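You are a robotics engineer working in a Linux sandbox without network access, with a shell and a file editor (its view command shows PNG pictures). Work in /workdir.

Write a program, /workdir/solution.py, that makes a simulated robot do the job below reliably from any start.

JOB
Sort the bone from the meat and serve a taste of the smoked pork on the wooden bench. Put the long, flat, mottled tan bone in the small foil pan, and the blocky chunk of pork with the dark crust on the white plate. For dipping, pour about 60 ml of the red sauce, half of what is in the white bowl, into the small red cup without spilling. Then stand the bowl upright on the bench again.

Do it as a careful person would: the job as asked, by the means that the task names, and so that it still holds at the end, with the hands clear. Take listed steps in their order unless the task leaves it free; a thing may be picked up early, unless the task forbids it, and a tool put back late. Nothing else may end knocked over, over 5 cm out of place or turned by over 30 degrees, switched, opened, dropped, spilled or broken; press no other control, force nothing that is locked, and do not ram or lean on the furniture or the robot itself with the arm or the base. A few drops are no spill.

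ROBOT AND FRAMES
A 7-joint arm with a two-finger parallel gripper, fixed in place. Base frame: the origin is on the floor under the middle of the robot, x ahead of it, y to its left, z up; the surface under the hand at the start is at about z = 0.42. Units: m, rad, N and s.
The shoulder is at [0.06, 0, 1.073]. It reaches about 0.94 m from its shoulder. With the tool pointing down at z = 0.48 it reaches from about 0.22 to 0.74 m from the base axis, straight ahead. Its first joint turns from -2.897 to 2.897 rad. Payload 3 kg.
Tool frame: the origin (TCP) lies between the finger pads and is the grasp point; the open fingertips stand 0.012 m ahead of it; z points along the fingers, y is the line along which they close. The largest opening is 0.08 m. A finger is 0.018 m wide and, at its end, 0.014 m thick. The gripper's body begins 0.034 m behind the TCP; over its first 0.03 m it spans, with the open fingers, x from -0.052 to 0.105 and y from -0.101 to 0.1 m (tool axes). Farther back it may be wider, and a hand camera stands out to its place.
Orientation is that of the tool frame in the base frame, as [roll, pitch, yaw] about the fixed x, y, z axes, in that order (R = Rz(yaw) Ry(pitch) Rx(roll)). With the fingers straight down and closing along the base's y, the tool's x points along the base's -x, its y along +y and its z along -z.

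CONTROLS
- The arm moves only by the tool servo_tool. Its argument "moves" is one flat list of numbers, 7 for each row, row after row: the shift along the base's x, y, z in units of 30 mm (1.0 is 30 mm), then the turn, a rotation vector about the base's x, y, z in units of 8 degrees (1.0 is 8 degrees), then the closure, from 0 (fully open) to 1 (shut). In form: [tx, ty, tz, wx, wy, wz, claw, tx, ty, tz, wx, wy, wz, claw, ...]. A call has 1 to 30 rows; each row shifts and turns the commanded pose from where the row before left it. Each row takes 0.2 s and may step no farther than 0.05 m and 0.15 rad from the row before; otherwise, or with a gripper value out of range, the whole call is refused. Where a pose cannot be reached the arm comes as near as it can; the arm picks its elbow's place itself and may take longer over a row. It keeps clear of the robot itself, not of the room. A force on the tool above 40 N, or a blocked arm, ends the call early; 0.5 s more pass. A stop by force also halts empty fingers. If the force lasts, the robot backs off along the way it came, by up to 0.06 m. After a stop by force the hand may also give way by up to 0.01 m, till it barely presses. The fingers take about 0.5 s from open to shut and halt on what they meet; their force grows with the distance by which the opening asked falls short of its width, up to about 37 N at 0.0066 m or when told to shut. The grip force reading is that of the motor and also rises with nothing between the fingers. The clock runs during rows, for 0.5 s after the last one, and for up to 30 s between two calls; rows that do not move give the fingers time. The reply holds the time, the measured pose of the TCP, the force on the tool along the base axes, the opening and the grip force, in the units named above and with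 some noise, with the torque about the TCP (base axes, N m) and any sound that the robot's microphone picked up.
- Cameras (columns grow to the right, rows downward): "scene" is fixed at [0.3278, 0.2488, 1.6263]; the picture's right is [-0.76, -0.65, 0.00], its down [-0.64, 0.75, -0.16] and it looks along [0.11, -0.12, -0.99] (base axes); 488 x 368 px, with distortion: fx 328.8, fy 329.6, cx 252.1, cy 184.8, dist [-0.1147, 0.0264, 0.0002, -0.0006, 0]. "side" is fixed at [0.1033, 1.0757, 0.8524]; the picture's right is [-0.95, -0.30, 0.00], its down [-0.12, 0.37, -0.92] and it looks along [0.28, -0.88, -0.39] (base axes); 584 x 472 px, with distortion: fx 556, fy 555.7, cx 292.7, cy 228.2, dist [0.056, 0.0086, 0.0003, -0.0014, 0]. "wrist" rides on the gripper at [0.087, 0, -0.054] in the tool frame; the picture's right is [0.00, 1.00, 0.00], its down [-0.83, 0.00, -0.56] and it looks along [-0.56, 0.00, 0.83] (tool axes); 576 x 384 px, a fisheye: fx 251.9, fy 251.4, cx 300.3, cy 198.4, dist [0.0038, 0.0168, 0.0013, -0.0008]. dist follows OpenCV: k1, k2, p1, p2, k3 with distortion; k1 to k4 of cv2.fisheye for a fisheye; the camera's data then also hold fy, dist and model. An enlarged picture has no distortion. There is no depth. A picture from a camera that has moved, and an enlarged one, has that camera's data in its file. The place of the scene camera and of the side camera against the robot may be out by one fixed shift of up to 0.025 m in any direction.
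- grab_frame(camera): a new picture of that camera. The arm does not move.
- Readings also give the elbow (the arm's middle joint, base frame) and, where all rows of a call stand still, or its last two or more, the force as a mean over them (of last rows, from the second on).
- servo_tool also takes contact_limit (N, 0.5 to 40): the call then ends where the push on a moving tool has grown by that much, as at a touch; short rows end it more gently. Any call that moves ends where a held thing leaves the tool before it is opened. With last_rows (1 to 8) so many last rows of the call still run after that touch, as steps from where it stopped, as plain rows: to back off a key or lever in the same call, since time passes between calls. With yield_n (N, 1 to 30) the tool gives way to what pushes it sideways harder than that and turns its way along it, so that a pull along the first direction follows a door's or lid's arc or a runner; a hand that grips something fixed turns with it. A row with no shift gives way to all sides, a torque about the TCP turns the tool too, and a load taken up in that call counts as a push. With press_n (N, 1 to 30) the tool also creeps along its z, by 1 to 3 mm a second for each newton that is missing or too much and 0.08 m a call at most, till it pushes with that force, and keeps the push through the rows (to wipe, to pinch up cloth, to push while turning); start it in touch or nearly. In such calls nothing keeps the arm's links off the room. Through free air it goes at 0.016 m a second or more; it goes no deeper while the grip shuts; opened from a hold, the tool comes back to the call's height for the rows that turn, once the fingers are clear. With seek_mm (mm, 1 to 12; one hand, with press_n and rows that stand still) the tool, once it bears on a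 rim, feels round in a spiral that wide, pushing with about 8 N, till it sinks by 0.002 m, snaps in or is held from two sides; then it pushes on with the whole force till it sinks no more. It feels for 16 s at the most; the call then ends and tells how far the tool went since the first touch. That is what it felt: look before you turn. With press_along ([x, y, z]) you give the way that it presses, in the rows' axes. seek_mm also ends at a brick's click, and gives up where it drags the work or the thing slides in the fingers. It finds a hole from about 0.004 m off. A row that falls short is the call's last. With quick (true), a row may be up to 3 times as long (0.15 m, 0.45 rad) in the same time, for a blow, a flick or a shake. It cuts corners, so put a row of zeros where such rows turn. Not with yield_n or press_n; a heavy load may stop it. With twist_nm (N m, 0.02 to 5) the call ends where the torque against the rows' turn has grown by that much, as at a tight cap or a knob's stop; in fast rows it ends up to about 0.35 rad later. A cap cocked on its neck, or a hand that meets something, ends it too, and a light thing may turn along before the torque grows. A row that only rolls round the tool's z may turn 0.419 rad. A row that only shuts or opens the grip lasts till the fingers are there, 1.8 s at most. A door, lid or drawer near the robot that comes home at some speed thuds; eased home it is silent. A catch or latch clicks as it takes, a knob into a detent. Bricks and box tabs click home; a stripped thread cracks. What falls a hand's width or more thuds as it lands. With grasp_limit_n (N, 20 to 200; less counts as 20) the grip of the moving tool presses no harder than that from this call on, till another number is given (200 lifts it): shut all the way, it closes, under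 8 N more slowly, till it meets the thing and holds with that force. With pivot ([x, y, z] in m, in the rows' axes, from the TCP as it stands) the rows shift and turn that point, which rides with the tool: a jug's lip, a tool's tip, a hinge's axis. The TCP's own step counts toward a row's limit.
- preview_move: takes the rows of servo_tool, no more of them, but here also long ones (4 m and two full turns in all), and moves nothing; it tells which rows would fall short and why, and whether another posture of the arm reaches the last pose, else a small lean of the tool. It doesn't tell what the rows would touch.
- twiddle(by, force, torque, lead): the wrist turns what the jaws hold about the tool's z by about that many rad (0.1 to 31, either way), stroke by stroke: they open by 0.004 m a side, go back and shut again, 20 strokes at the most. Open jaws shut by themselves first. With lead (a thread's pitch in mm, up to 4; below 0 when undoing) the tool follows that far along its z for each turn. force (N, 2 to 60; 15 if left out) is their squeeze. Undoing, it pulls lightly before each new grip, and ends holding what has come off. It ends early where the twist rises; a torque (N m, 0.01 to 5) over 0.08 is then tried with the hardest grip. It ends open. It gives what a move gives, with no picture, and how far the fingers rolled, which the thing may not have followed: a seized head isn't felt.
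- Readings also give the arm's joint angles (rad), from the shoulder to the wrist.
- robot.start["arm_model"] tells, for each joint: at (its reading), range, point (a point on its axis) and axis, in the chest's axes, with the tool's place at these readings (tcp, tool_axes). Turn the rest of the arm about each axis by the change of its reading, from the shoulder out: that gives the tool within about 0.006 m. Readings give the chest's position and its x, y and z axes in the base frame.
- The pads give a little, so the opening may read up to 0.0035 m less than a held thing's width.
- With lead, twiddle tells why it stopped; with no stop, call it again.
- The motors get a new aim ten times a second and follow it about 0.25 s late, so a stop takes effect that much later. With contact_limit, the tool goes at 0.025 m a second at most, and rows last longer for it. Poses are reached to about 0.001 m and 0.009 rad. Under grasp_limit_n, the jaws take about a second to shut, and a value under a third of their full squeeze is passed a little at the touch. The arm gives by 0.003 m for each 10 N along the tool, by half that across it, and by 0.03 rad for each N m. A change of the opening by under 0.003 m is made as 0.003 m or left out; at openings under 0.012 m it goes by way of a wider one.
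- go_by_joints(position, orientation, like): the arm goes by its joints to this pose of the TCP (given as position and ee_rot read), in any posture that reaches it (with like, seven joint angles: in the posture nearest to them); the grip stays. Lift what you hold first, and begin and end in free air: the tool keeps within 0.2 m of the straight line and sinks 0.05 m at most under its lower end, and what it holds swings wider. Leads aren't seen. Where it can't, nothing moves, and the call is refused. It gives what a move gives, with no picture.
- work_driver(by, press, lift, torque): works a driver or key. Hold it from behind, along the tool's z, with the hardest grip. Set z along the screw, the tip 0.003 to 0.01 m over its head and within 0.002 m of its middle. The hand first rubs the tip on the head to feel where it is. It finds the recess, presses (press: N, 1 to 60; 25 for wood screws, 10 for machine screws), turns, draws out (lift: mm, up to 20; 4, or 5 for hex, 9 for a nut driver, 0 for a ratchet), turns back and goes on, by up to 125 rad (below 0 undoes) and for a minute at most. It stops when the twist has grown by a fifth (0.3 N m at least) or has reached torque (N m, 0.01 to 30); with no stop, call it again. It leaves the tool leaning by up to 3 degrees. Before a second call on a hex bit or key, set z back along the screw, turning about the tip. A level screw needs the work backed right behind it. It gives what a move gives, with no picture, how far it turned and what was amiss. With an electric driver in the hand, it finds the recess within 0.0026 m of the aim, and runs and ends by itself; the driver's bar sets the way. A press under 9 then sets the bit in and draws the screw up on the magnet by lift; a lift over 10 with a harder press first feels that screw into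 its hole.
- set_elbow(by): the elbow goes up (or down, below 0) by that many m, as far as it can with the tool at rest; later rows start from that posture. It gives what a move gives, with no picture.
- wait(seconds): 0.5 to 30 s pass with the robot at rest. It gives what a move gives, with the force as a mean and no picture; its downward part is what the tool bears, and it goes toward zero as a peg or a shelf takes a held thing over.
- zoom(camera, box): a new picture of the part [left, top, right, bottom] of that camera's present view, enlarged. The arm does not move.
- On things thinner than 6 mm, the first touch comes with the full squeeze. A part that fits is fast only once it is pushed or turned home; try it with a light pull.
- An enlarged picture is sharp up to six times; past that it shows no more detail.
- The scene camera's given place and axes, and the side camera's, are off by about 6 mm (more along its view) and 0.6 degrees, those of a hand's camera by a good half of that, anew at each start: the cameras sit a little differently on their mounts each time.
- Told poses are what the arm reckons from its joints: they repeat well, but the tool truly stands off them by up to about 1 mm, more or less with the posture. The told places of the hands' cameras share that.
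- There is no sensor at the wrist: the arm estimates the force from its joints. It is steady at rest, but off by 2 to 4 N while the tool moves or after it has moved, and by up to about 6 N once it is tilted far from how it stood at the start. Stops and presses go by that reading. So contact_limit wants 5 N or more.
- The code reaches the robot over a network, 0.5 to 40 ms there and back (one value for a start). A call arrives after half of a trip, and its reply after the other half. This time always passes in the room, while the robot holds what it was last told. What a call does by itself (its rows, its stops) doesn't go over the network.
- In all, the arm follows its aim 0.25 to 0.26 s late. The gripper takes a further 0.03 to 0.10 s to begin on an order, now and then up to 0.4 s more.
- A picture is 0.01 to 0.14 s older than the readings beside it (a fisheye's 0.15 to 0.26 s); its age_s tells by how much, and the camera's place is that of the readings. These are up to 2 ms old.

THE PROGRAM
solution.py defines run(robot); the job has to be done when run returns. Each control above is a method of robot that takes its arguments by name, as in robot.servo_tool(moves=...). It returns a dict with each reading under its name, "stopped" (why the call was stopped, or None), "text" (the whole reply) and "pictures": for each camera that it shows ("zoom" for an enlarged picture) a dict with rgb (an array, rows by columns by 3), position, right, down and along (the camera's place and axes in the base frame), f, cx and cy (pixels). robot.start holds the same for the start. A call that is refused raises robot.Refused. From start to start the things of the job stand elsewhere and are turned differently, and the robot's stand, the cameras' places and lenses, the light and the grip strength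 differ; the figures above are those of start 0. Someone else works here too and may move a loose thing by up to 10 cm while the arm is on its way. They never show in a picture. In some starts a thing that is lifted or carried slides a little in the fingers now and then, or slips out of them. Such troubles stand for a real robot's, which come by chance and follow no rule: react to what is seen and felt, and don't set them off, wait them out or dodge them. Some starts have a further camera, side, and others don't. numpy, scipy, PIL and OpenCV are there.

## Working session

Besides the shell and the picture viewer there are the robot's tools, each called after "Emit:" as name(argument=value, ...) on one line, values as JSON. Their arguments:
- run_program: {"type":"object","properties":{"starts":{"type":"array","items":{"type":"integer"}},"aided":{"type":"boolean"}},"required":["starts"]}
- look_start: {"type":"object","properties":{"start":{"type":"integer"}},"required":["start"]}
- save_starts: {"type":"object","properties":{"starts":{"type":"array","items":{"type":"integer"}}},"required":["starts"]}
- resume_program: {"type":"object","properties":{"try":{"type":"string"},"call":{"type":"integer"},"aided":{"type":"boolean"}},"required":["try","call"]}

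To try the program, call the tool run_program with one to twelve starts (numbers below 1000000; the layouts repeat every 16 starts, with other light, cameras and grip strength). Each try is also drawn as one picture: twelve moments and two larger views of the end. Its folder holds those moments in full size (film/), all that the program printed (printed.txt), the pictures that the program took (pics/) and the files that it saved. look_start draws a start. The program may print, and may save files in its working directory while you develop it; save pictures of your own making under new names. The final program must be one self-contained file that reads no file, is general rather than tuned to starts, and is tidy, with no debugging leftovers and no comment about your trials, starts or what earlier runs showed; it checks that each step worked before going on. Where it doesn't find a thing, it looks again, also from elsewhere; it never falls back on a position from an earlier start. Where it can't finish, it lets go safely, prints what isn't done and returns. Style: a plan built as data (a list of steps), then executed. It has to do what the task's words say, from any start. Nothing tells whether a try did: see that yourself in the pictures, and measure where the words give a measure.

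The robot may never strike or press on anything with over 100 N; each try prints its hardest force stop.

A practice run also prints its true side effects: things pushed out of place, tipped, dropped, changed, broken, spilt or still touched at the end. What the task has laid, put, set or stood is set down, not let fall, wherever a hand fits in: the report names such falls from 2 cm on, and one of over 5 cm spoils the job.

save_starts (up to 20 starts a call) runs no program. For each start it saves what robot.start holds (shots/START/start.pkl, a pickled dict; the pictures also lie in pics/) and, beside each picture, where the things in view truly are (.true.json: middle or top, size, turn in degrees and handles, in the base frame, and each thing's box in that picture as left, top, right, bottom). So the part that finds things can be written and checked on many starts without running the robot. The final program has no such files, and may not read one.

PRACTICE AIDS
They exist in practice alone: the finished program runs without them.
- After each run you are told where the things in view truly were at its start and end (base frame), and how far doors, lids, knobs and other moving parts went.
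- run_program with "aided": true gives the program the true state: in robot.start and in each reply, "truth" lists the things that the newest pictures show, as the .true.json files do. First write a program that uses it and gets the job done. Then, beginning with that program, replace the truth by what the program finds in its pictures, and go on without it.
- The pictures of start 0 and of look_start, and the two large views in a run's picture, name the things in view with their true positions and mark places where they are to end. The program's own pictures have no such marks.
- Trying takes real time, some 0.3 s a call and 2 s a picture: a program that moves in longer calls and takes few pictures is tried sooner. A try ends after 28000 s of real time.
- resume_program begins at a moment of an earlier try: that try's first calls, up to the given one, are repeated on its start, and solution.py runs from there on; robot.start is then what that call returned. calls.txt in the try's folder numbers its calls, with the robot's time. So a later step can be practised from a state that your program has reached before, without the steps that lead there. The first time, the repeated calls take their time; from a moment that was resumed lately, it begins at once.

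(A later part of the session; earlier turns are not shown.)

```bash
cd /workdir && cat dev/build.sh && wc -l src/*.py && cat src/a_geometry.py src/c_arm.py
```

```text
#!/bin/bash
cd /workdir
python3 - "$@" <<'P'
import sys,glob
parts=[open(f).read().strip('\n') for f in sorted(glob.glob('src/*.py'))]
s='\n\n\n'.join(parts)+'\n'
for extra in sys.argv[1:]: s+=open(f'dev/{extra}.py').read()
compile(s,'solution.py','exec'); open('solution.py','w').write(s); print(len(s.splitlines()),'lines')
P
  210 src/a_geometry.py
  269 src/b_vision.py
   79 src/c_arm.py
  179 src/d_planning.py
  512 src/e_steps.py
 1249 total
"""Puts the bone in the foil pan and the pork on the plate, then pours a measure of sauce into the cup.

The job is the list PLAN at the end of the file. Things are found with the wrist camera by matching
their shapes and colours in pictures laid flat on the bench. Units are m, rad and ml.
"""
from collections import namedtuple
from itertools import product

import cv2
import numpy as np
from scipy.spatial import ConvexHull
from scipy.spatial.transform import Rotation

Pose = namedtuple("Pose", "p R")
Thing = namedtuple("Thing", "name xy yaw base score")
Rim = namedtuple("Rim", "centre axis")
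Load = namedtuple("Load", "name grip home gap")  # grip: its pose in the tool frame; home: where it was taken from

UP = np.array([0.0, 0.0, 1.0])
BENCH = 0.42
SHOULDER = np.array([0.06, 0.0, 1.073])
OPEN = 0.08
SHUT = 0.0015  # below this opening the fingers are empty
OPENING = {"bone": 0.066, "pork": OPEN, "bowl": 0.04}  # with which the fingers go round a thing, or the bowl's wall
RELEASE = 0.014  # how much wider the fingers go to let go in a dish
# The largest shift and turn in a row: with an empty hand, with food and with the bowl of sauce.
BRISK, STEADY, GENTLE = (0.045, 0.135), (0.025, 0.1), (0.003, 0.016)
FINGERTIP = 0.012
HOLD = 0.016  # the least of the bowl's wall that the fingers are to cover
OVERHEAD = 0.502  # a height that clears everything on the bench

DISH = {"bone": "pan", "pork": "plate"}
MEASURE = 60.0
TRIES = 5
TILT_STEP, DRAIN = np.radians(3), 4.0  # the bowl is tilted step by step, then drains for so many seconds
# The score from which a sighting counts.
SURE = {"pan": 0.18, "plate": 0.2, "bowl": 0.25, "cup": 0.4, "bone": 0.35, "pork": 0.16}
# Places to search the bench from: azimuth in degrees, distance from the shoulder's axis, height.
SWEEPS = [[(-35, 0.38, 0.72), (0, 0.38, 0.72), (35, 0.38, 0.72)],
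          [(55, 0.5, 0.7), (20, 0.55, 0.7), (-20, 0.55, 0.7), (-55, 0.5, 0.7)],
          [(-65, 0.33, 0.78), (-20, 0.33, 0.78), (20, 0.33, 0.78), (65, 0.33, 0.78)]]

RADIUS = {"bowl": 0.075, "cup": 0.045, "plate": 0.1}
HEIGHT = {"bowl": 0.061, "cup": 0.046, "plate": 0.02, "pan": 0.05, "pork": 0.054, "bone": 0.014}
# Height of a dish's surface against the signed distance from its outline.
HOLLOW = {"pan": ([-0.034, -0.011, 0.0], [0.002, 0.05, 0.05]),
          "plate": ([-0.04, -0.02, 0.0], [0.009, 0.013, 0.02])}
# Radius against height over the foot.
INSIDE = {"bowl": ([0.0085, 0.0095, 0.011, 0.0132, 0.0164, 0.021, 0.0246, 0.033, 0.042, 0.061],
                   [0.0, 0.028, 0.036, 0.044, 0.051, 0.0565, 0.0593, 0.0645, 0.068, 0.0722]),
          "cup": ([0.0078, 0.046], [0.0382, 0.039])}
BRIM = {"bowl": 0.045, "cup": 0.0335}  # the highest sauce level to look for; over it the cup has a ledge
BOWL_OUTSIDE = ([0.0, 0.007, 0.0105, 0.016, 0.023, 0.032, 0.042, 0.052, 0.061],
                [0.034, 0.034, 0.045, 0.055, 0.062, 0.0668, 0.070, 0.0725, 0.075])
BOWL_FLARE = np.radians(14)
PLAY = np.array([[0.0012, 0.0004, 0.0012], [0.016, 0.03, 0.008]])  # how the pinched bowl shifts and turns, in tool axes
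CUP_LINING = 0.0432  # the radius at which the white of the cup's rim meets its red


class Trouble(Exception):
    """A step did not work out."""


# ---------------------------------------------------------------- geometry

def ramp(x, low, high):
    return np.clip((x - low) / (high - low), 0.0, 1.0)


def wrap(angle, period=2 * np.pi):
    return (angle + period / 2) % period - period / 2


def toward(angle):
    """Level unit vector(s) with the given bearing."""
    return np.stack([np.cos(angle), np.sin(angle), np.zeros_like(angle)], -1)


def at(xy, z):
    return np.array([xy[0], xy[1], z])


def azimuth(p):
    return np.arctan2(p[..., 1] - SHOULDER[1], p[..., 0] - SHOULDER[0])


def extent(p):
    return np.hypot(p[..., 0] - SHOULDER[0], p[..., 1] - SHOULDER[1])


def polar(angle, radius, z):
    return at(SHOULDER + radius * toward(angle), z)


def pointing_down(heading):
    """Fingers down, with the wrist camera looking along the heading."""
    return Rotation.from_rotvec(np.multiply.outer(heading, UP)) * Rotation.from_euler("y", np.pi)


def tipped(bearing, angle):
    """The turn that tips an upright axis toward the bearing."""
    return Rotation.from_rotvec(np.asarray(angle)[..., None] * np.cross(UP, toward(bearing)))


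def heading_of(pose):
    across = pose.R.apply([0.0, 1.0, 0.0])
    return azimuth(pose.p) + wrap(np.arctan2(-across[..., 0], across[..., 1]) - azimuth(pose.p))


def raised(pose, z):
    return Pose(at(pose.p, z), pose.R)


def backed(pose, distance):
    return Pose(pose.p - distance * pose.R.apply(UP), pose.R)


def compose(a, b):
    return Pose(a.p + a.R.apply(b.p), a.R * b.R)


def inverse(pose):
    return Pose(-pose.R.inv().apply(pose.p), pose.R.inv())


def frame(foot, yaw):
    """The pose of an upright thing."""
    return Pose(foot, Rotation.from_rotvec(np.multiply.outer(yaw, UP)))


def carried(pose, points):
    """Points of a frame at each of its poses."""
    return pose.p[..., None, :] + points @ pose.R.inv().as_matrix()


def circle(rim, radius, angles):
    first = np.cross([0.0, 1.0, 0.0], rim.axis)
    first /= np.linalg.norm(first)
    spokes = np.cos(angles)[:, None] * first + np.sin(angles)[:, None] * np.cross(rim.axis, first)
    return rim.centre + np.multiply.outer(radius, spokes)


def rim_of(thing):
    return Rim(at(thing.xy, thing.base + HEIGHT[thing.name]), UP)


def section(rim, name, height):
    """A vessel's cross-section at a height over its foot."""
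    return Rim(rim.centre + (height - HEIGHT[name]) * rim.axis, rim.axis)


def outline(name, x, y, yaw):
    """Signed distance from a thing's outline seen from above. The bone's yaw points to its wide end."""
    if name in RADIUS:
        return np.hypot(x, y) - RADIUS[name]
    u, v = x * np.cos(yaw) + y * np.sin(yaw), y * np.cos(yaw) - x * np.sin(yaw)
    length, width, corner = {"pan": (0.11, 0.08, 0.035), "pork": (0.025, 0.025, 0.004),
                             "bone": (0.067, bone_width(u) / 2, 0.009)}[name]
    du, dv = np.abs(u) - length + corner, np.abs(v) - width + corner
    return np.hypot(np.maximum(du, 0), np.maximum(dv, 0)) + np.minimum(np.maximum(du, dv), 0) - corner


def bone_width(along):
    return np.interp(along, [-0.067, 0.05], [0.020, 0.048])


def distance_from(thing, points):
    return outline(thing.name, points[..., 0] - thing.xy[0], points[..., 1] - thing.xy[1], thing.yaw)


def surface(things, points, margin):
    """Height of the highest thing within the margin of each point."""
    top = np.full(points.shape[:-1], BENCH)
    for thing in things:
        d = distance_from(thing, points)
        height = np.interp(d + margin, *HOLLOW[thing.name]) if thing.name in HOLLOW else HEIGHT[thing.name]
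        top = np.maximum(top, np.where(d < margin, thing.base + height, BENCH))
    return top


def sauce_up_to(name, level):
    """What an upright vessel holds up to a height over its foot."""
    z = np.linspace(INSIDE[name][0][0], max(level, INSIDE[name][0][0]), 100)
    return float(np.mean(np.pi * np.interp(z, *INSIDE[name]) ** 2) * (z[-1] - z[0]) * 1e6)


def bowl_keeps(tilt):
    """What the bowl can hold at a tilt."""
    heights, radii = INSIDE["bowl"]
    z = np.linspace(heights[0], heights[-1], 200)[1:]
    r = np.interp(z, heights, radii)
    chord = np.clip((radii[-1] - (heights[-1] - z) / np.tan(max(tilt, 1e-3))) / r, -1, 1)
    return float(np.mean(r * r * (np.arccos(chord) - chord * np.sqrt(1 - chord ** 2))) * (heights[-1] - heights[0]) * 1e6)


def tilt_keeping(ml):
    tilts = np.radians(np.arange(72.0, 5.0, -1.0))
    return float(np.interp(ml, [bowl_keeps(t) for t in tilts], tilts))


def hand_boxes(opening):
    """The hand as boxes (low corner, high corner) in the tool frame."""
    half = opening / 2
    boxes = [([-0.022, -0.101, -0.1], [0.022, 0.101, -0.034])]
    for low, high in (([-0.009, half, -0.014], [0.009, half + 0.014, 0.012]),
                      ([-0.011, half, -0.034], [0.011, half + 0.026, -0.012])):
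        boxes += [(low, high), ([low[0], -high[1], low[2]], [high[0], -low[1], high[2]])]
    return np.array(boxes)


# ---------------------------------------------------------------- the arm

def blend(start, goal, share):
    """A pose on the way from one to the other, which turns about the vertical and keeps away from the robot's column."""
    swing = heading_of(goal) - heading_of(start)
    lean = (frame(0, -swing).R * goal.R * start.R.inv()).as_rotvec()
    p = start.p + share * (goal.p - start.p)
    return Pose(polar(azimuth(p), max(extent(p), min(extent(start.p), extent(goal.p), 0.36)), p[2]),
                frame(0, share * swing).R * Rotation.from_rotvec(share * lean) * start.R)


def between(start, goal, step, turn):
    """Poses that ease from one to the other, no farther apart than the step and the turn."""
    marks = [blend(start, goal, share) for share in np.linspace(0, 1, 21)]
    rows = max(max(np.linalg.norm(b.p - a.p) / step, (b.R * a.R.inv()).magnitude() / turn) for a, b in zip(marks, marks[1:]))
    return [blend(start, goal, s * s * (3 - 2 * s)) for s in np.linspace(0, 1, int(30 * rows) + 2)[1:]]


class Arm:
    def __init__(self, robot):
        self.robot, self.state, self.claw = robot, robot.start, 0.0
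        self.pace = BRISK

    @property
    def pose(self):
        return Pose(np.array(self.state["position"]), Rotation.from_euler("xyz", self.state["ee_rot"]))

    @property
    def gap(self):
        return self.state["finger_gap"]

    def rows(self, poses):
        rows = []
        for last, pose in zip([self.pose] + poses, poses):
            rows += [*((pose.p - last.p) / 0.03), *((pose.R * last.R.inv()).as_rotvec() / np.radians(8)), self.claw]
        return [float(value) for value in rows]

    def reaches(self, poses):
        path = [p for a, b in zip([self.pose] + poses, poses) for p in between(a, b, 0.45, 1.4)]
        path = path if len(path) <= 30 else poses
        try:
            return "would fall short" not in self.robot.preview_move(moves=self.rows(path))
        except self.robot.Refused:
            return False

    def follow(self, poses, **options):
        """Runs through the poses and tells whether that was stopped."""
        for first in range(0, len(poses), 30):
            part = poses[first:first + 30]
            self.state = self.robot.servo_tool(moves=self.rows(part), **options)
            if self.state["stopped"]:
                return True
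            if np.linalg.norm(self.pose.p - part[-1].p) > 0.012 or (self.pose.R * part[-1].R.inv()).magnitude() > 0.08:
                raise Trouble("the arm fell short of a pose")
        return False

    def move(self, *goals):
        path = [p for a, b in zip((self.pose,) + goals, goals) for p in between(a, b, *self.pace)]
        if self.follow(path + path[-1:]):
            raise Trouble("a move was stopped")

    def touch(self, goal, force, step=0.003):
        """Feels its way straight to the goal and tells whether it met something."""
        start = self.pose
        count = int(np.linalg.norm(goal.p - start.p) / step + 2)
        turn = (goal.R * start.R.inv()).as_rotvec()
        return self.follow([Pose(start.p + s * (goal.p - start.p), Rotation.from_rotvec(s * turn) * start.R)
                            for s in np.linspace(0, 1, count + 1)[1:]], contact_limit=force)

    def fingers(self, opening, rows=3):
        """Takes the fingers to an opening over a number of rows, and lets them settle."""
        claws = np.linspace(1 - min(self.gap, OPEN) / OPEN, 1 - np.clip(opening, 0, OPEN) / OPEN, rows + 1)[1:]
        self.claw = float(claws[-1])
        self.state = self.robot.servo_tool(moves=[v for c in [*claws, self.claw] for v in [0.0] * 6 + [float(c)]])

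    def rest(self, seconds):
        self.state = self.robot.wait(seconds=seconds)
```

```bash
cd /workdir && cat src/e_steps.py
```

```text
# ---------------------------------------------------------------- looking

class Job:
    """What the robot knows of the bench, and what it holds."""

    def __init__(self, robot):
        self.robot, self.arm = robot, Arm(robot)
        self.things, self.load = {}, None
        self.white, self.mount = bench_colour([robot.start["pictures"]["wrist"]]), np.zeros(3)
        self.misses, self.false_alarms = 0, 0  # grasps that failed; times that the cup only seemed to have moved
        self.fill = None  # ml in the bowl at first
        self.tilted, self.served = 0.0, 0.0  # the bowl's greatest tilt so far, and the ml in the cup

    def others(self, *names):
        """The things on the bench but for those named and the one that is held."""
        held = self.load.name if self.load else None
        return [thing for name, thing in self.things.items() if name not in names and name != held]

    def held_rim(self):
        bowl = compose(self.arm.pose, self.load.grip)
        return Rim(bowl.p + bowl.R.apply(HEIGHT["bowl"] * UP), bowl.R.apply(UP))

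    def view(self, picture):
        boxes, bowl = list(hand_boxes(self.arm.gap)), None
        if self.load and self.load.name == "bowl":
            bowl = self.held_rim()
        elif self.load:
            points = thing_points(self.load.name)
            points = carried(self.load.grip, np.concatenate([points, points + HEIGHT[self.load.name] * UP]))
            boxes.append((points.min(0) - 0.003, points.max(0) + 0.003))
        return View(picture, self.white, self.mount, self.arm.pose, boxes, bowl)

    def glance(self):
        return self.view(self.robot.grab_frame(camera="wrist")["pictures"]["wrist"])

    def close_up(self, view, name):
        """An enlarged picture of a vessel, from where the view was taken."""
        ring = circle(rim_of(self.things[name]), RADIUS[name] + 0.02, np.linspace(0, 2 * np.pi, 24))
        column, row, _ = view.project(ring)
        rows, columns = view.data["rgb"].shape[:2]
        box = np.clip([column.min(), row.min(), column.max(), row.max()], 0, [columns, rows] * 2)
        return self.view(self.robot.zoom(camera="wrist", box=[int(edge) for edge in box])["pictures"]["zoom"])

    def note(self, thing):
        """Takes a sighting if it is a sure one, or a fair one that confirms the last, and tells whether it was."""
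        confirms = thing.name in self.things and unmoved(self.things[thing.name], thing, 0.006)
        if thing.score < SURE[thing.name] * (0.5 if confirms else 1.0):
            return False
        dishes = [dish for dish in self.others(thing.name) if dish.name in HOLLOW and thing.name in DISH]
        self.things[thing.name] = thing._replace(base=float(surface(dishes, at(thing.xy, BENCH), 0.0)))
        return True

    def spot(self, name, view, reach=0.12):
        known = self.things[name]
        return self.note(locate(name, [view], known.xy, (reach, reach), known.base))


def survey(job, *names):
    """Searches the whole bench for the things, from ever more places."""
    missing, views = list(names or SURE), []
    job.arm.move(raised(job.arm.pose, max(job.arm.pose.p[2], 0.6)))
    for sweep in SWEEPS:
        for degrees, radius, z in sweep:
            job.arm.move(Pose(polar(np.radians(degrees), radius, z), pointing_down(np.radians(degrees))))
            views.append(job.glance())
        if not job.things:
            job.white = bench_colour([view.data for view in views])
        for view in views:
            view.white = job.white
        missing = [name for name in missing if not job.note(locate(name, views[-len(sweep):], (0.45, 0.0), (0.4, 0.7)))]
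        if not missing:
            return
    raise Trouble("not found: " + ", ".join(missing))


def vantage(job, name, turn=0.0, z=0.61):
    """A pose from which the wrist camera has the thing in full view, and which keeps a held bowl upright."""
    place = job.things[name].xy
    R = pointing_down(azimuth(place) + turn)
    if job.load and job.load.name == "bowl":
        grip = inverse(job.load.grip)
        R = frame(0, azimuth(place) + turn - heading_of(grip)).R * grip.R
    return Pose(polar(azimuth(place), np.clip(extent(place), 0.33, 0.68), z), R)


def look(job, name, turn=0.0):
    """Looks at a thing from above, following it if it has moved. Gives the view, or None if it isn't there."""
    for _ in range(3):
        before, now = job.things[name], job.arm.pose
        job.arm.move(raised(now, max(now.p[2], 0.56)), vantage(job, name, turn))
        view = job.glance()
        if not job.spot(name, view):
            break
        if np.linalg.norm(job.things[name].xy - before.xy) < 0.03:
            return view
    return None


def inspect(job, name):
    """Looks for a thing from several sides and, with an empty hand, all over the bench. Gives the view."""
    now = job.arm.pose
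    first = np.clip(heading_of(now) - azimuth(now.p), -1.0, 1.0) if job.load else 0.0
    for turn in (first, first + 0.7, first - 0.7):
        if name not in job.things or turn < first and not job.load:
            survey(job, name)
        view = look(job, name, turn)
        if view:
            return view
    raise Trouble(f"the {name} is not to be seen")


def look_around(job, name, reach):
    """Looks at a thing and at all that stands within the reach of its middle."""
    inspect(job, name)
    neighbours = [thing.name for thing in job.others(name) if distance_from(thing, job.things[name].xy) < reach]
    for neighbour in neighbours:
        look(job, neighbour)


def measure_rim(job, name, view):
    """A vessel's rim in an enlarged picture, with that picture; no rim where it doesn't fit well."""
    close = job.close_up(view, name)
    fit, rim = fit_rim(close, name, rim_of(job.things[name]), [0.003, 0.003, 0.005])
    return (rim if fit > 0.45 else None), close


def calibrate(job):
    """Finds how the wrist camera sits on its mount, from where the cup's rim appears as the hand turns."""
    for _ in range(2):
        inspect(job, "cup")
        equations, centres = [], []
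        for turn, z in ((0.0, 0.61), (-0.9, 0.58), (0.9, 0.58)):
            job.arm.move(vantage(job, "cup", turn, z))
            view = job.glance()
            rim = measure_rim(job, "cup", view)[0] if job.spot("cup", view, 0.02) else None
            if rim is not None:
                equations.append(np.hstack([-view.axes, np.eye(3)[:, :2]]))
                centres.append(rim.centre - rim_of(job.things["cup"]).centre * UP)
        if len(centres) == 3:
            equations, centres = np.vstack(equations), np.concatenate(centres)
            solution = np.linalg.lstsq(equations, centres, rcond=None)[0]
            if np.abs(equations @ solution - centres).max() < 0.003 and np.linalg.norm(solution[:3]) < 0.02:
                job.mount = solution[:3]
                return


def sauce_seen(job, name):
    """The ml in the bowl or the cup as it stands on the bench; None if no level shows from any side."""
    view = inspect(job, name)
    for turn in (0.9, -0.9, None):
        rim, close = measure_rim(job, name, view) if view else (None, None)
        ml = sauce_in(close, name, rim) if rim else None
        if ml is not None or turn is None:
            return ml
        view = look(job, name, turn)


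def unmoved(before, after, tolerance):
    period = {"bone": 2 * np.pi, "pan": np.pi, "pork": np.pi / 2}.get(before.name, 1e-9)
    return np.linalg.norm(after.xy - before.xy) < tolerance and abs(wrap(after.yaw - before.yaw, period)) < 25 * tolerance


def approach(job, name, plan):
    """Goes to wait over a thing until two looks show it where it was planned for. The plan gives (way there, ...)."""
    for attempt in range(6):
        planned, chosen = job.things[name], plan()
        job.arm.move(*chosen[0])
        for reach in (0.12, 0.03):
            if not job.spot(name, job.glance(), reach):
                inspect(job, name)
                break
            if not unmoved(planned, job.things[name], 0.004 + 0.001 * attempt):
                break
        else:
            return chosen[1:]
    raise Trouble(f"the {name} is not where it was at each look")


# ---------------------------------------------------------------- handling

def way_to(job, pose):
    """Up, across and down to a pose; food is carried round the bowl and the cup."""
    now = job.arm.pose
    way = [raised(now, pose.p[2])] if now.p[2] < pose.p[2] - 0.004 else []
    if job.load:
        way += detour(way[0] if way else now, pose, job.others())
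    return way + [pose]


def first_in_reach(job, choices, what):
    """The first of the choices (way there, poses that follow, ...) that the arm can go through."""
    for way, after, *rest in choices:
        if job.arm.reaches(way + after):
            return (way, *after, *rest)
    raise Trouble(f"no way to {what} is clear and in reach")


def has_moved(job, name):
    """Whether the thing shows clearly better at another place than where it is thought to be."""
    known, views = job.things[name], [job.glance()]
    here = search(name, views, known.xy, (0.006, 0.006), 0.002, [known.yaw], known.base)
    best = locate(name, views, known.xy, (0.1, 0.1), known.base)
    return not unmoved(known, best, 0.012) and best.score > 1.4 * here.score and job.note(best)


def seize(job, name, grasp, widths):
    """Goes down to the grasp and shuts the fingers, if the thing is still there."""
    arm, start, opening = job.arm, job.arm.pose, job.arm.gap
    try:
        met = arm.touch(backed(grasp, 0.003), 8)
        if met or has_moved(job, name):
            raise Trouble(f"the hand met something on its way to the {name}" if met else f"the {name} has moved")
        arm.touch(grasp, 5, 0.0007)
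        height = arm.pose.p[2]
        arm.fingers(0.0, 6)
        if not widths[0] < arm.gap < widths[1] or arm.pose.p[2] > height + 0.005:
            arm.fingers(opening)
            raise Trouble(f"the fingers did not close on the {name}")
    except Trouble:
        job.misses += 1
        arm.move(start)
        raise


def still_held(job):
    if job.arm.gap < SHUT:
        name, job.load, job.misses = job.load.name, None, job.misses + 1
        job.things[name] = job.things[name]._replace(xy=job.arm.pose.p[:2], base=BENCH)
        raise Trouble(f"the {name} slipped out of the fingers")


def pick_up(job, name):
    arm, dish = job.arm, DISH[name]
    look_around(job, name, 0.125)

    def plan():
        poses = food_grasps(job.things[name], job.things[dish], job.others(name, dish), arm.pose, job.misses)
        return first_in_reach(job, ((way_to(job, hover(pose, FINGERTIP)), [pose]) for pose in poses), f"take the {name}")

    grasp, = approach(job, name, plan)
    arm.fingers(OPENING[name], 1)
    seize(job, name, grasp, (0.018, 0.066))
    job.load, arm.pace = taken(job.things[name], arm.pose, arm.gap), STEADY
    arm.move(hover(arm.pose, job.load.grip.p[2]))
    still_held(job)


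def release(job):
    """Opens the fingers a little, eases them back and opens them wider, so that they take nothing along."""
    arm, pose = job.arm, job.arm.pose
    arm.fingers(arm.gap + RELEASE, 6)
    job.load, arm.pace = None, GENTLE
    arm.move(backed(pose, 0.022))
    arm.fingers(arm.gap + 2 * RELEASE)
    arm.pace = BRISK
    arm.move(backed(pose, 0.032), backed(pose, max(OVERHEAD + 0.02 - pose.p[2], 0.05)))


def lower(job, pose, beyond):
    """Lowers the load until it rests, a little beyond the pose if need be and possible. Gives the height left over."""
    deeper = raised(pose, pose.p[2] - beyond)
    job.arm.touch(deeper if job.arm.reaches([deeper]) else pose, 6)
    still_held(job)
    return job.arm.pose.p[2] - pose.p[2]


def put_down(job, name):
    arm, load, dish = job.arm, job.load, DISH[name]

    def plan():
        still_held(job)
        poses = placings(load, job.things[dish], job.others(dish), arm.pose)
        return first_in_reach(job, ((way_to(job, hover(pose, load.grip.p[2])), [pose]) for _, pose in poses),
                              f"put the {name} down")

    for _ in range(3):
        pose, = approach(job, dish, plan)
        above = arm.pose
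        if lower(job, pose, 0.003) < 0.018:
            lying = compose(arm.pose, load.grip)
            release(job)
            job.note(job.things[name]._replace(xy=lying.p[:2]))
            return
        arm.move(above)
    raise Trouble(f"the {name} meets something on its way into the {dish}")


def lies_in_dish(job, name):
    dish = DISH[name]
    view = inspect(job, dish)
    if not job.spot(name, view):
        inspect(job, name)
    if distance_from(job.things[dish], job.things[name].xy) > -0.035:
        raise Trouble(f"the {name} lies beside the middle of the {dish}")


def feel_bowl(job):
    """Measures how the bowl sits in the fingers, and gives the view that was taken for it."""
    still_held(job)
    view, tool = job.glance(), job.arm.pose
    bare = View(view.data, job.white, job.mount, tool, hand_boxes(job.arm.gap))
    fit, rim = 0.0, job.held_rim()
    for width in (2.5, 5.0, 9.0, 3.5):
        trial = fit_rim(bare, "bowl", rim, width * PLAY[0], width * PLAY[1], tool)
        if trial[0] > max(fit, 0.42):
            fit, rim = trial
    lip = rim.centre - tool.p
    lip -= (lip @ rim.axis) * rim.axis
    lip /= np.linalg.norm(lip)
    R = Rotation.from_matrix(np.stack([lip, np.cross(rim.axis, lip), rim.axis], 1))
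    job.load = job.load._replace(grip=compose(inverse(tool), Pose(section(rim, "bowl", 0.0).centre, R)))
    return job.view(view.data)


def upright(job, foot, bearing=None):
    """The tool's pose for the held bowl upright on a point, with its lip toward the bearing or as it is now."""
    lip = compose(job.arm.pose, job.load.grip).R.apply([1.0, 0.0, 0.0])
    return compose(frame(foot, np.arctan2(lip[1], lip[0]) if bearing is None else bearing), inverse(job.load.grip))


def take_bowl(job):
    arm = job.arm
    look_around(job, "cup", 0.17)
    if job.fill is None:
        job.fill = sauce_seen(job, "bowl") or 2 * MEASURE
    else:
        inspect(job, "bowl")
    arm.fingers(OPENING["bowl"], 1)

    def plan():
        ways = bowl_grasps(job.things["bowl"], job.things["cup"], job.others("bowl", "cup"), arm.pose)
        return first_in_reach(job, ((way_to(job, backed(pose, 0.052)), [pose], grip) for pose, grip in ways), "take the bowl")

    grasp, grip = approach(job, "bowl", plan)
    seize(job, "bowl", grasp, (SHUT, 0.012))
    job.load, arm.pace = Load("bowl", grip, arm.pose, arm.gap), GENTLE
    foot = at(job.things["bowl"].xy, BENCH + 0.025)
    arm.move(upright(job, foot))
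    feel_bowl(job)
    arm.move(level_overhead(job))


def firmly_held(job):
    """Like feel_bowl, but the fingers must still cover enough of the bowl's wall."""
    view, grip = feel_bowl(job), job.load.grip
    if FINGERTIP - carried(grip, np.array([[-RADIUS["bowl"], 0.0, HEIGHT["bowl"]]]))[0, 2] < HOLD:
        raise Trouble("the bowl is sliding out of the fingers")
    return view


def kept(job):
    """The ml that the bowl should still hold, going by how far it has been tilted."""
    return min(job.fill, bowl_keeps(job.tilted))


def lacking(job):
    """The ml still to be served of the measure asked for, which is to be half of the bowl."""
    return (MEASURE + job.fill / 2) / 2 - job.served


def read_cup(job):
    """Looks at the cup and reads its level, as far as that agrees with the bowl's tilt."""
    if not job.tilted:
        inspect(job, "cup")
        return
    expected, seen = job.fill - kept(job), sauce_seen(job, "cup")
    job.served = expected if seen is None else float(np.clip(seen, expected - 25, expected + 25))


def cup_under_lip(job, view):
    """Whether the cup's rim shows past the bowl where it should; less is asked each time that it had not moved after all."""
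    rim = rim_of(job.things["cup"])
    fit, seen = fit_rim(view, "cup", rim, [0.002, 0.002, 0.0005])
    return fit > 0.38 - 0.12 * job.false_alarms and np.linalg.norm(seen.centre - rim.centre) < 0.01 + 0.005 * job.false_alarms


def tip(job, last):
    """Tilts the bowl over the cup to the given angle, lets it drain and tilts it back. Tells whether the cup stayed under it."""
    arm, first = job.arm, tilt_keeping(kept(job)) - TILT_STEP
    safe = tilt_keeping(job.fill) - np.radians(8)

    def pose(bearing, tilt):
        return pouring(job.load.grip, job.things["cup"], bearing, tilt)

    def choices():
        for _, bearing in pour_ways(job.load.grip, job.things["cup"], job.others("cup")):
            foot = compose(pose(bearing, safe), job.load.grip).p
            yield [level_overhead(job), upright(job, at(foot, OVERHEAD), bearing)], [pose(bearing, safe), pose(bearing, last + 0.05)], bearing

    firmly_held(job)
    way, *_, bearing = first_in_reach(job, choices(), "pour")
    arm.move(*way)
    try:
        for tilt in (safe, first):
            firmly_held(job)
            arm.move(pose(bearing, tilt))
        for tilt in [*np.linspace(first, last, int((last - first) / TILT_STEP) + 2)[1:], last]:
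            if not cup_under_lip(job, firmly_held(job)):
                return False
            job.tilted = max(job.tilted, tilt)
            arm.move(pose(bearing, tilt))
        arm.rest(DRAIN)
        return True
    finally:
        if job.load:
            arm.move(pose(bearing, safe))
            arm.move(level_overhead(job))


def pour(job):
    """Pours in rounds, each for most of what the cup still lacks, and looks at the cup between them."""
    read_cup(job)
    for _ in range(7):
        if lacking(job) < 4:
            return
        cup = job.things["cup"]
        stayed = tip(job, tilt_keeping(kept(job) - min(2 + lacking(job), 11 + 0.5 * lacking(job))))
        read_cup(job)
        job.false_alarms += not stayed and unmoved(cup, job.things["cup"], 0.005)
    raise Trouble("too little sauce comes out")


def level_overhead(job):
    """The tool's pose for the held bowl upright and clear of everything, over where it is now."""
    foot = compose(job.arm.pose, job.load.grip).p
    return upright(job, at(foot, max(foot[2], OVERHEAD)))


def stand_bowl(job):
    """Stands the bowl where it was taken from, or on the nearest free spot."""
    arm, home = job.arm, job.things["bowl"]
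    arm.move(level_overhead(job))
    x, y = options(*[np.arange(-0.12, 0.121, 0.02)] * 2)
    feet = at(home.xy, BENCH) + np.stack([x, y, 0 * x], 1)
    cost = crowding(job.others(), feet[:, None] + thing_points("bowl")) + 0.5 * np.hypot(x, y)
    turn = heading_of(job.load.home) - heading_of(inverse(job.load.grip))
    for _ in range(4):
        foot = feet[np.argmin(cost)]
        cost += np.linalg.norm(feet - foot, axis=1) < 0.035
        arm.move(upright(job, at(foot, OVERHEAD), turn))
        feel_bowl(job)
        arm.move(upright(job, at(foot, OVERHEAD)))
        if lower(job, upright(job, foot), 0.006) < 0.007:
            job.things["bowl"] = home._replace(xy=foot[:2])
            release(job)
            return
        arm.move(level_overhead(job))
    raise Trouble("the bowl finds no free spot")


def sauce_served(job):
    """Checks that the bowl stands upright on the bench and that the cup holds its measure."""
    if sauce_seen(job, "bowl") is None:
        raise Trouble("the bowl is not seen to stand with sauce in it")
    read_cup(job)
    print(f"About {job.served:.0f} ml of sauce are in the cup.")
    if lacking(job) > 10:
        raise Trouble("the cup holds too little")


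def clear_away(job):
    pose = job.arm.pose
    job.arm.move(raised(pose, max(pose.p[2], 0.7)))


def let_go(job):
    """Sets down whatever is held, where it was taken from."""
    arm = job.arm
    try:
        arm.rest(0.5)
        if job.load:
            still_held(job)
            if job.load.name == "bowl":
                stand_bowl(job)
            else:
                arm.move(*way_to(job, hover(job.load.home, job.load.grip.p[2])))
                lower(job, job.load.home, 0.002)
                release(job)
    except Trouble as trouble:
        print(f"While letting go: {trouble}.")
    if not job.load:
        arm.pace = BRISK


# ---------------------------------------------------------------- the plan

PLAN = [
    ("find the things", [(survey,), (calibrate,)]),
    ("put the bone in the foil pan", [(pick_up, "bone"), (put_down, "bone"), (lies_in_dish, "bone")]),
    ("put the pork on the plate", [(pick_up, "pork"), (put_down, "pork"), (lies_in_dish, "pork")]),
    ("pour the sauce and stand the bowl", [(take_bowl,), (pour,), (stand_bowl,), (sauce_served,)]),
    ("take the hand clear", [(clear_away,)]),
]


def carry_out(job, title, actions):
    """Tries a step until its checks pass, letting go after each trouble, and tells whether they did."""
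    for _ in range(TRIES):
        try:
            for action, *arguments in actions:
                action(job, *arguments)
            return True
        except (Trouble, job.robot.Refused) as trouble:
            print(f"Trying to {title}: {trouble}.")
            let_go(job)
    return False


def run(robot):
    job = Job(robot)
    undone = [title for title, actions in PLAN if not carry_out(job, title, actions)]
    print("Not done: " + "; ".join(undone) + "." if undone else "The job is done.")
```

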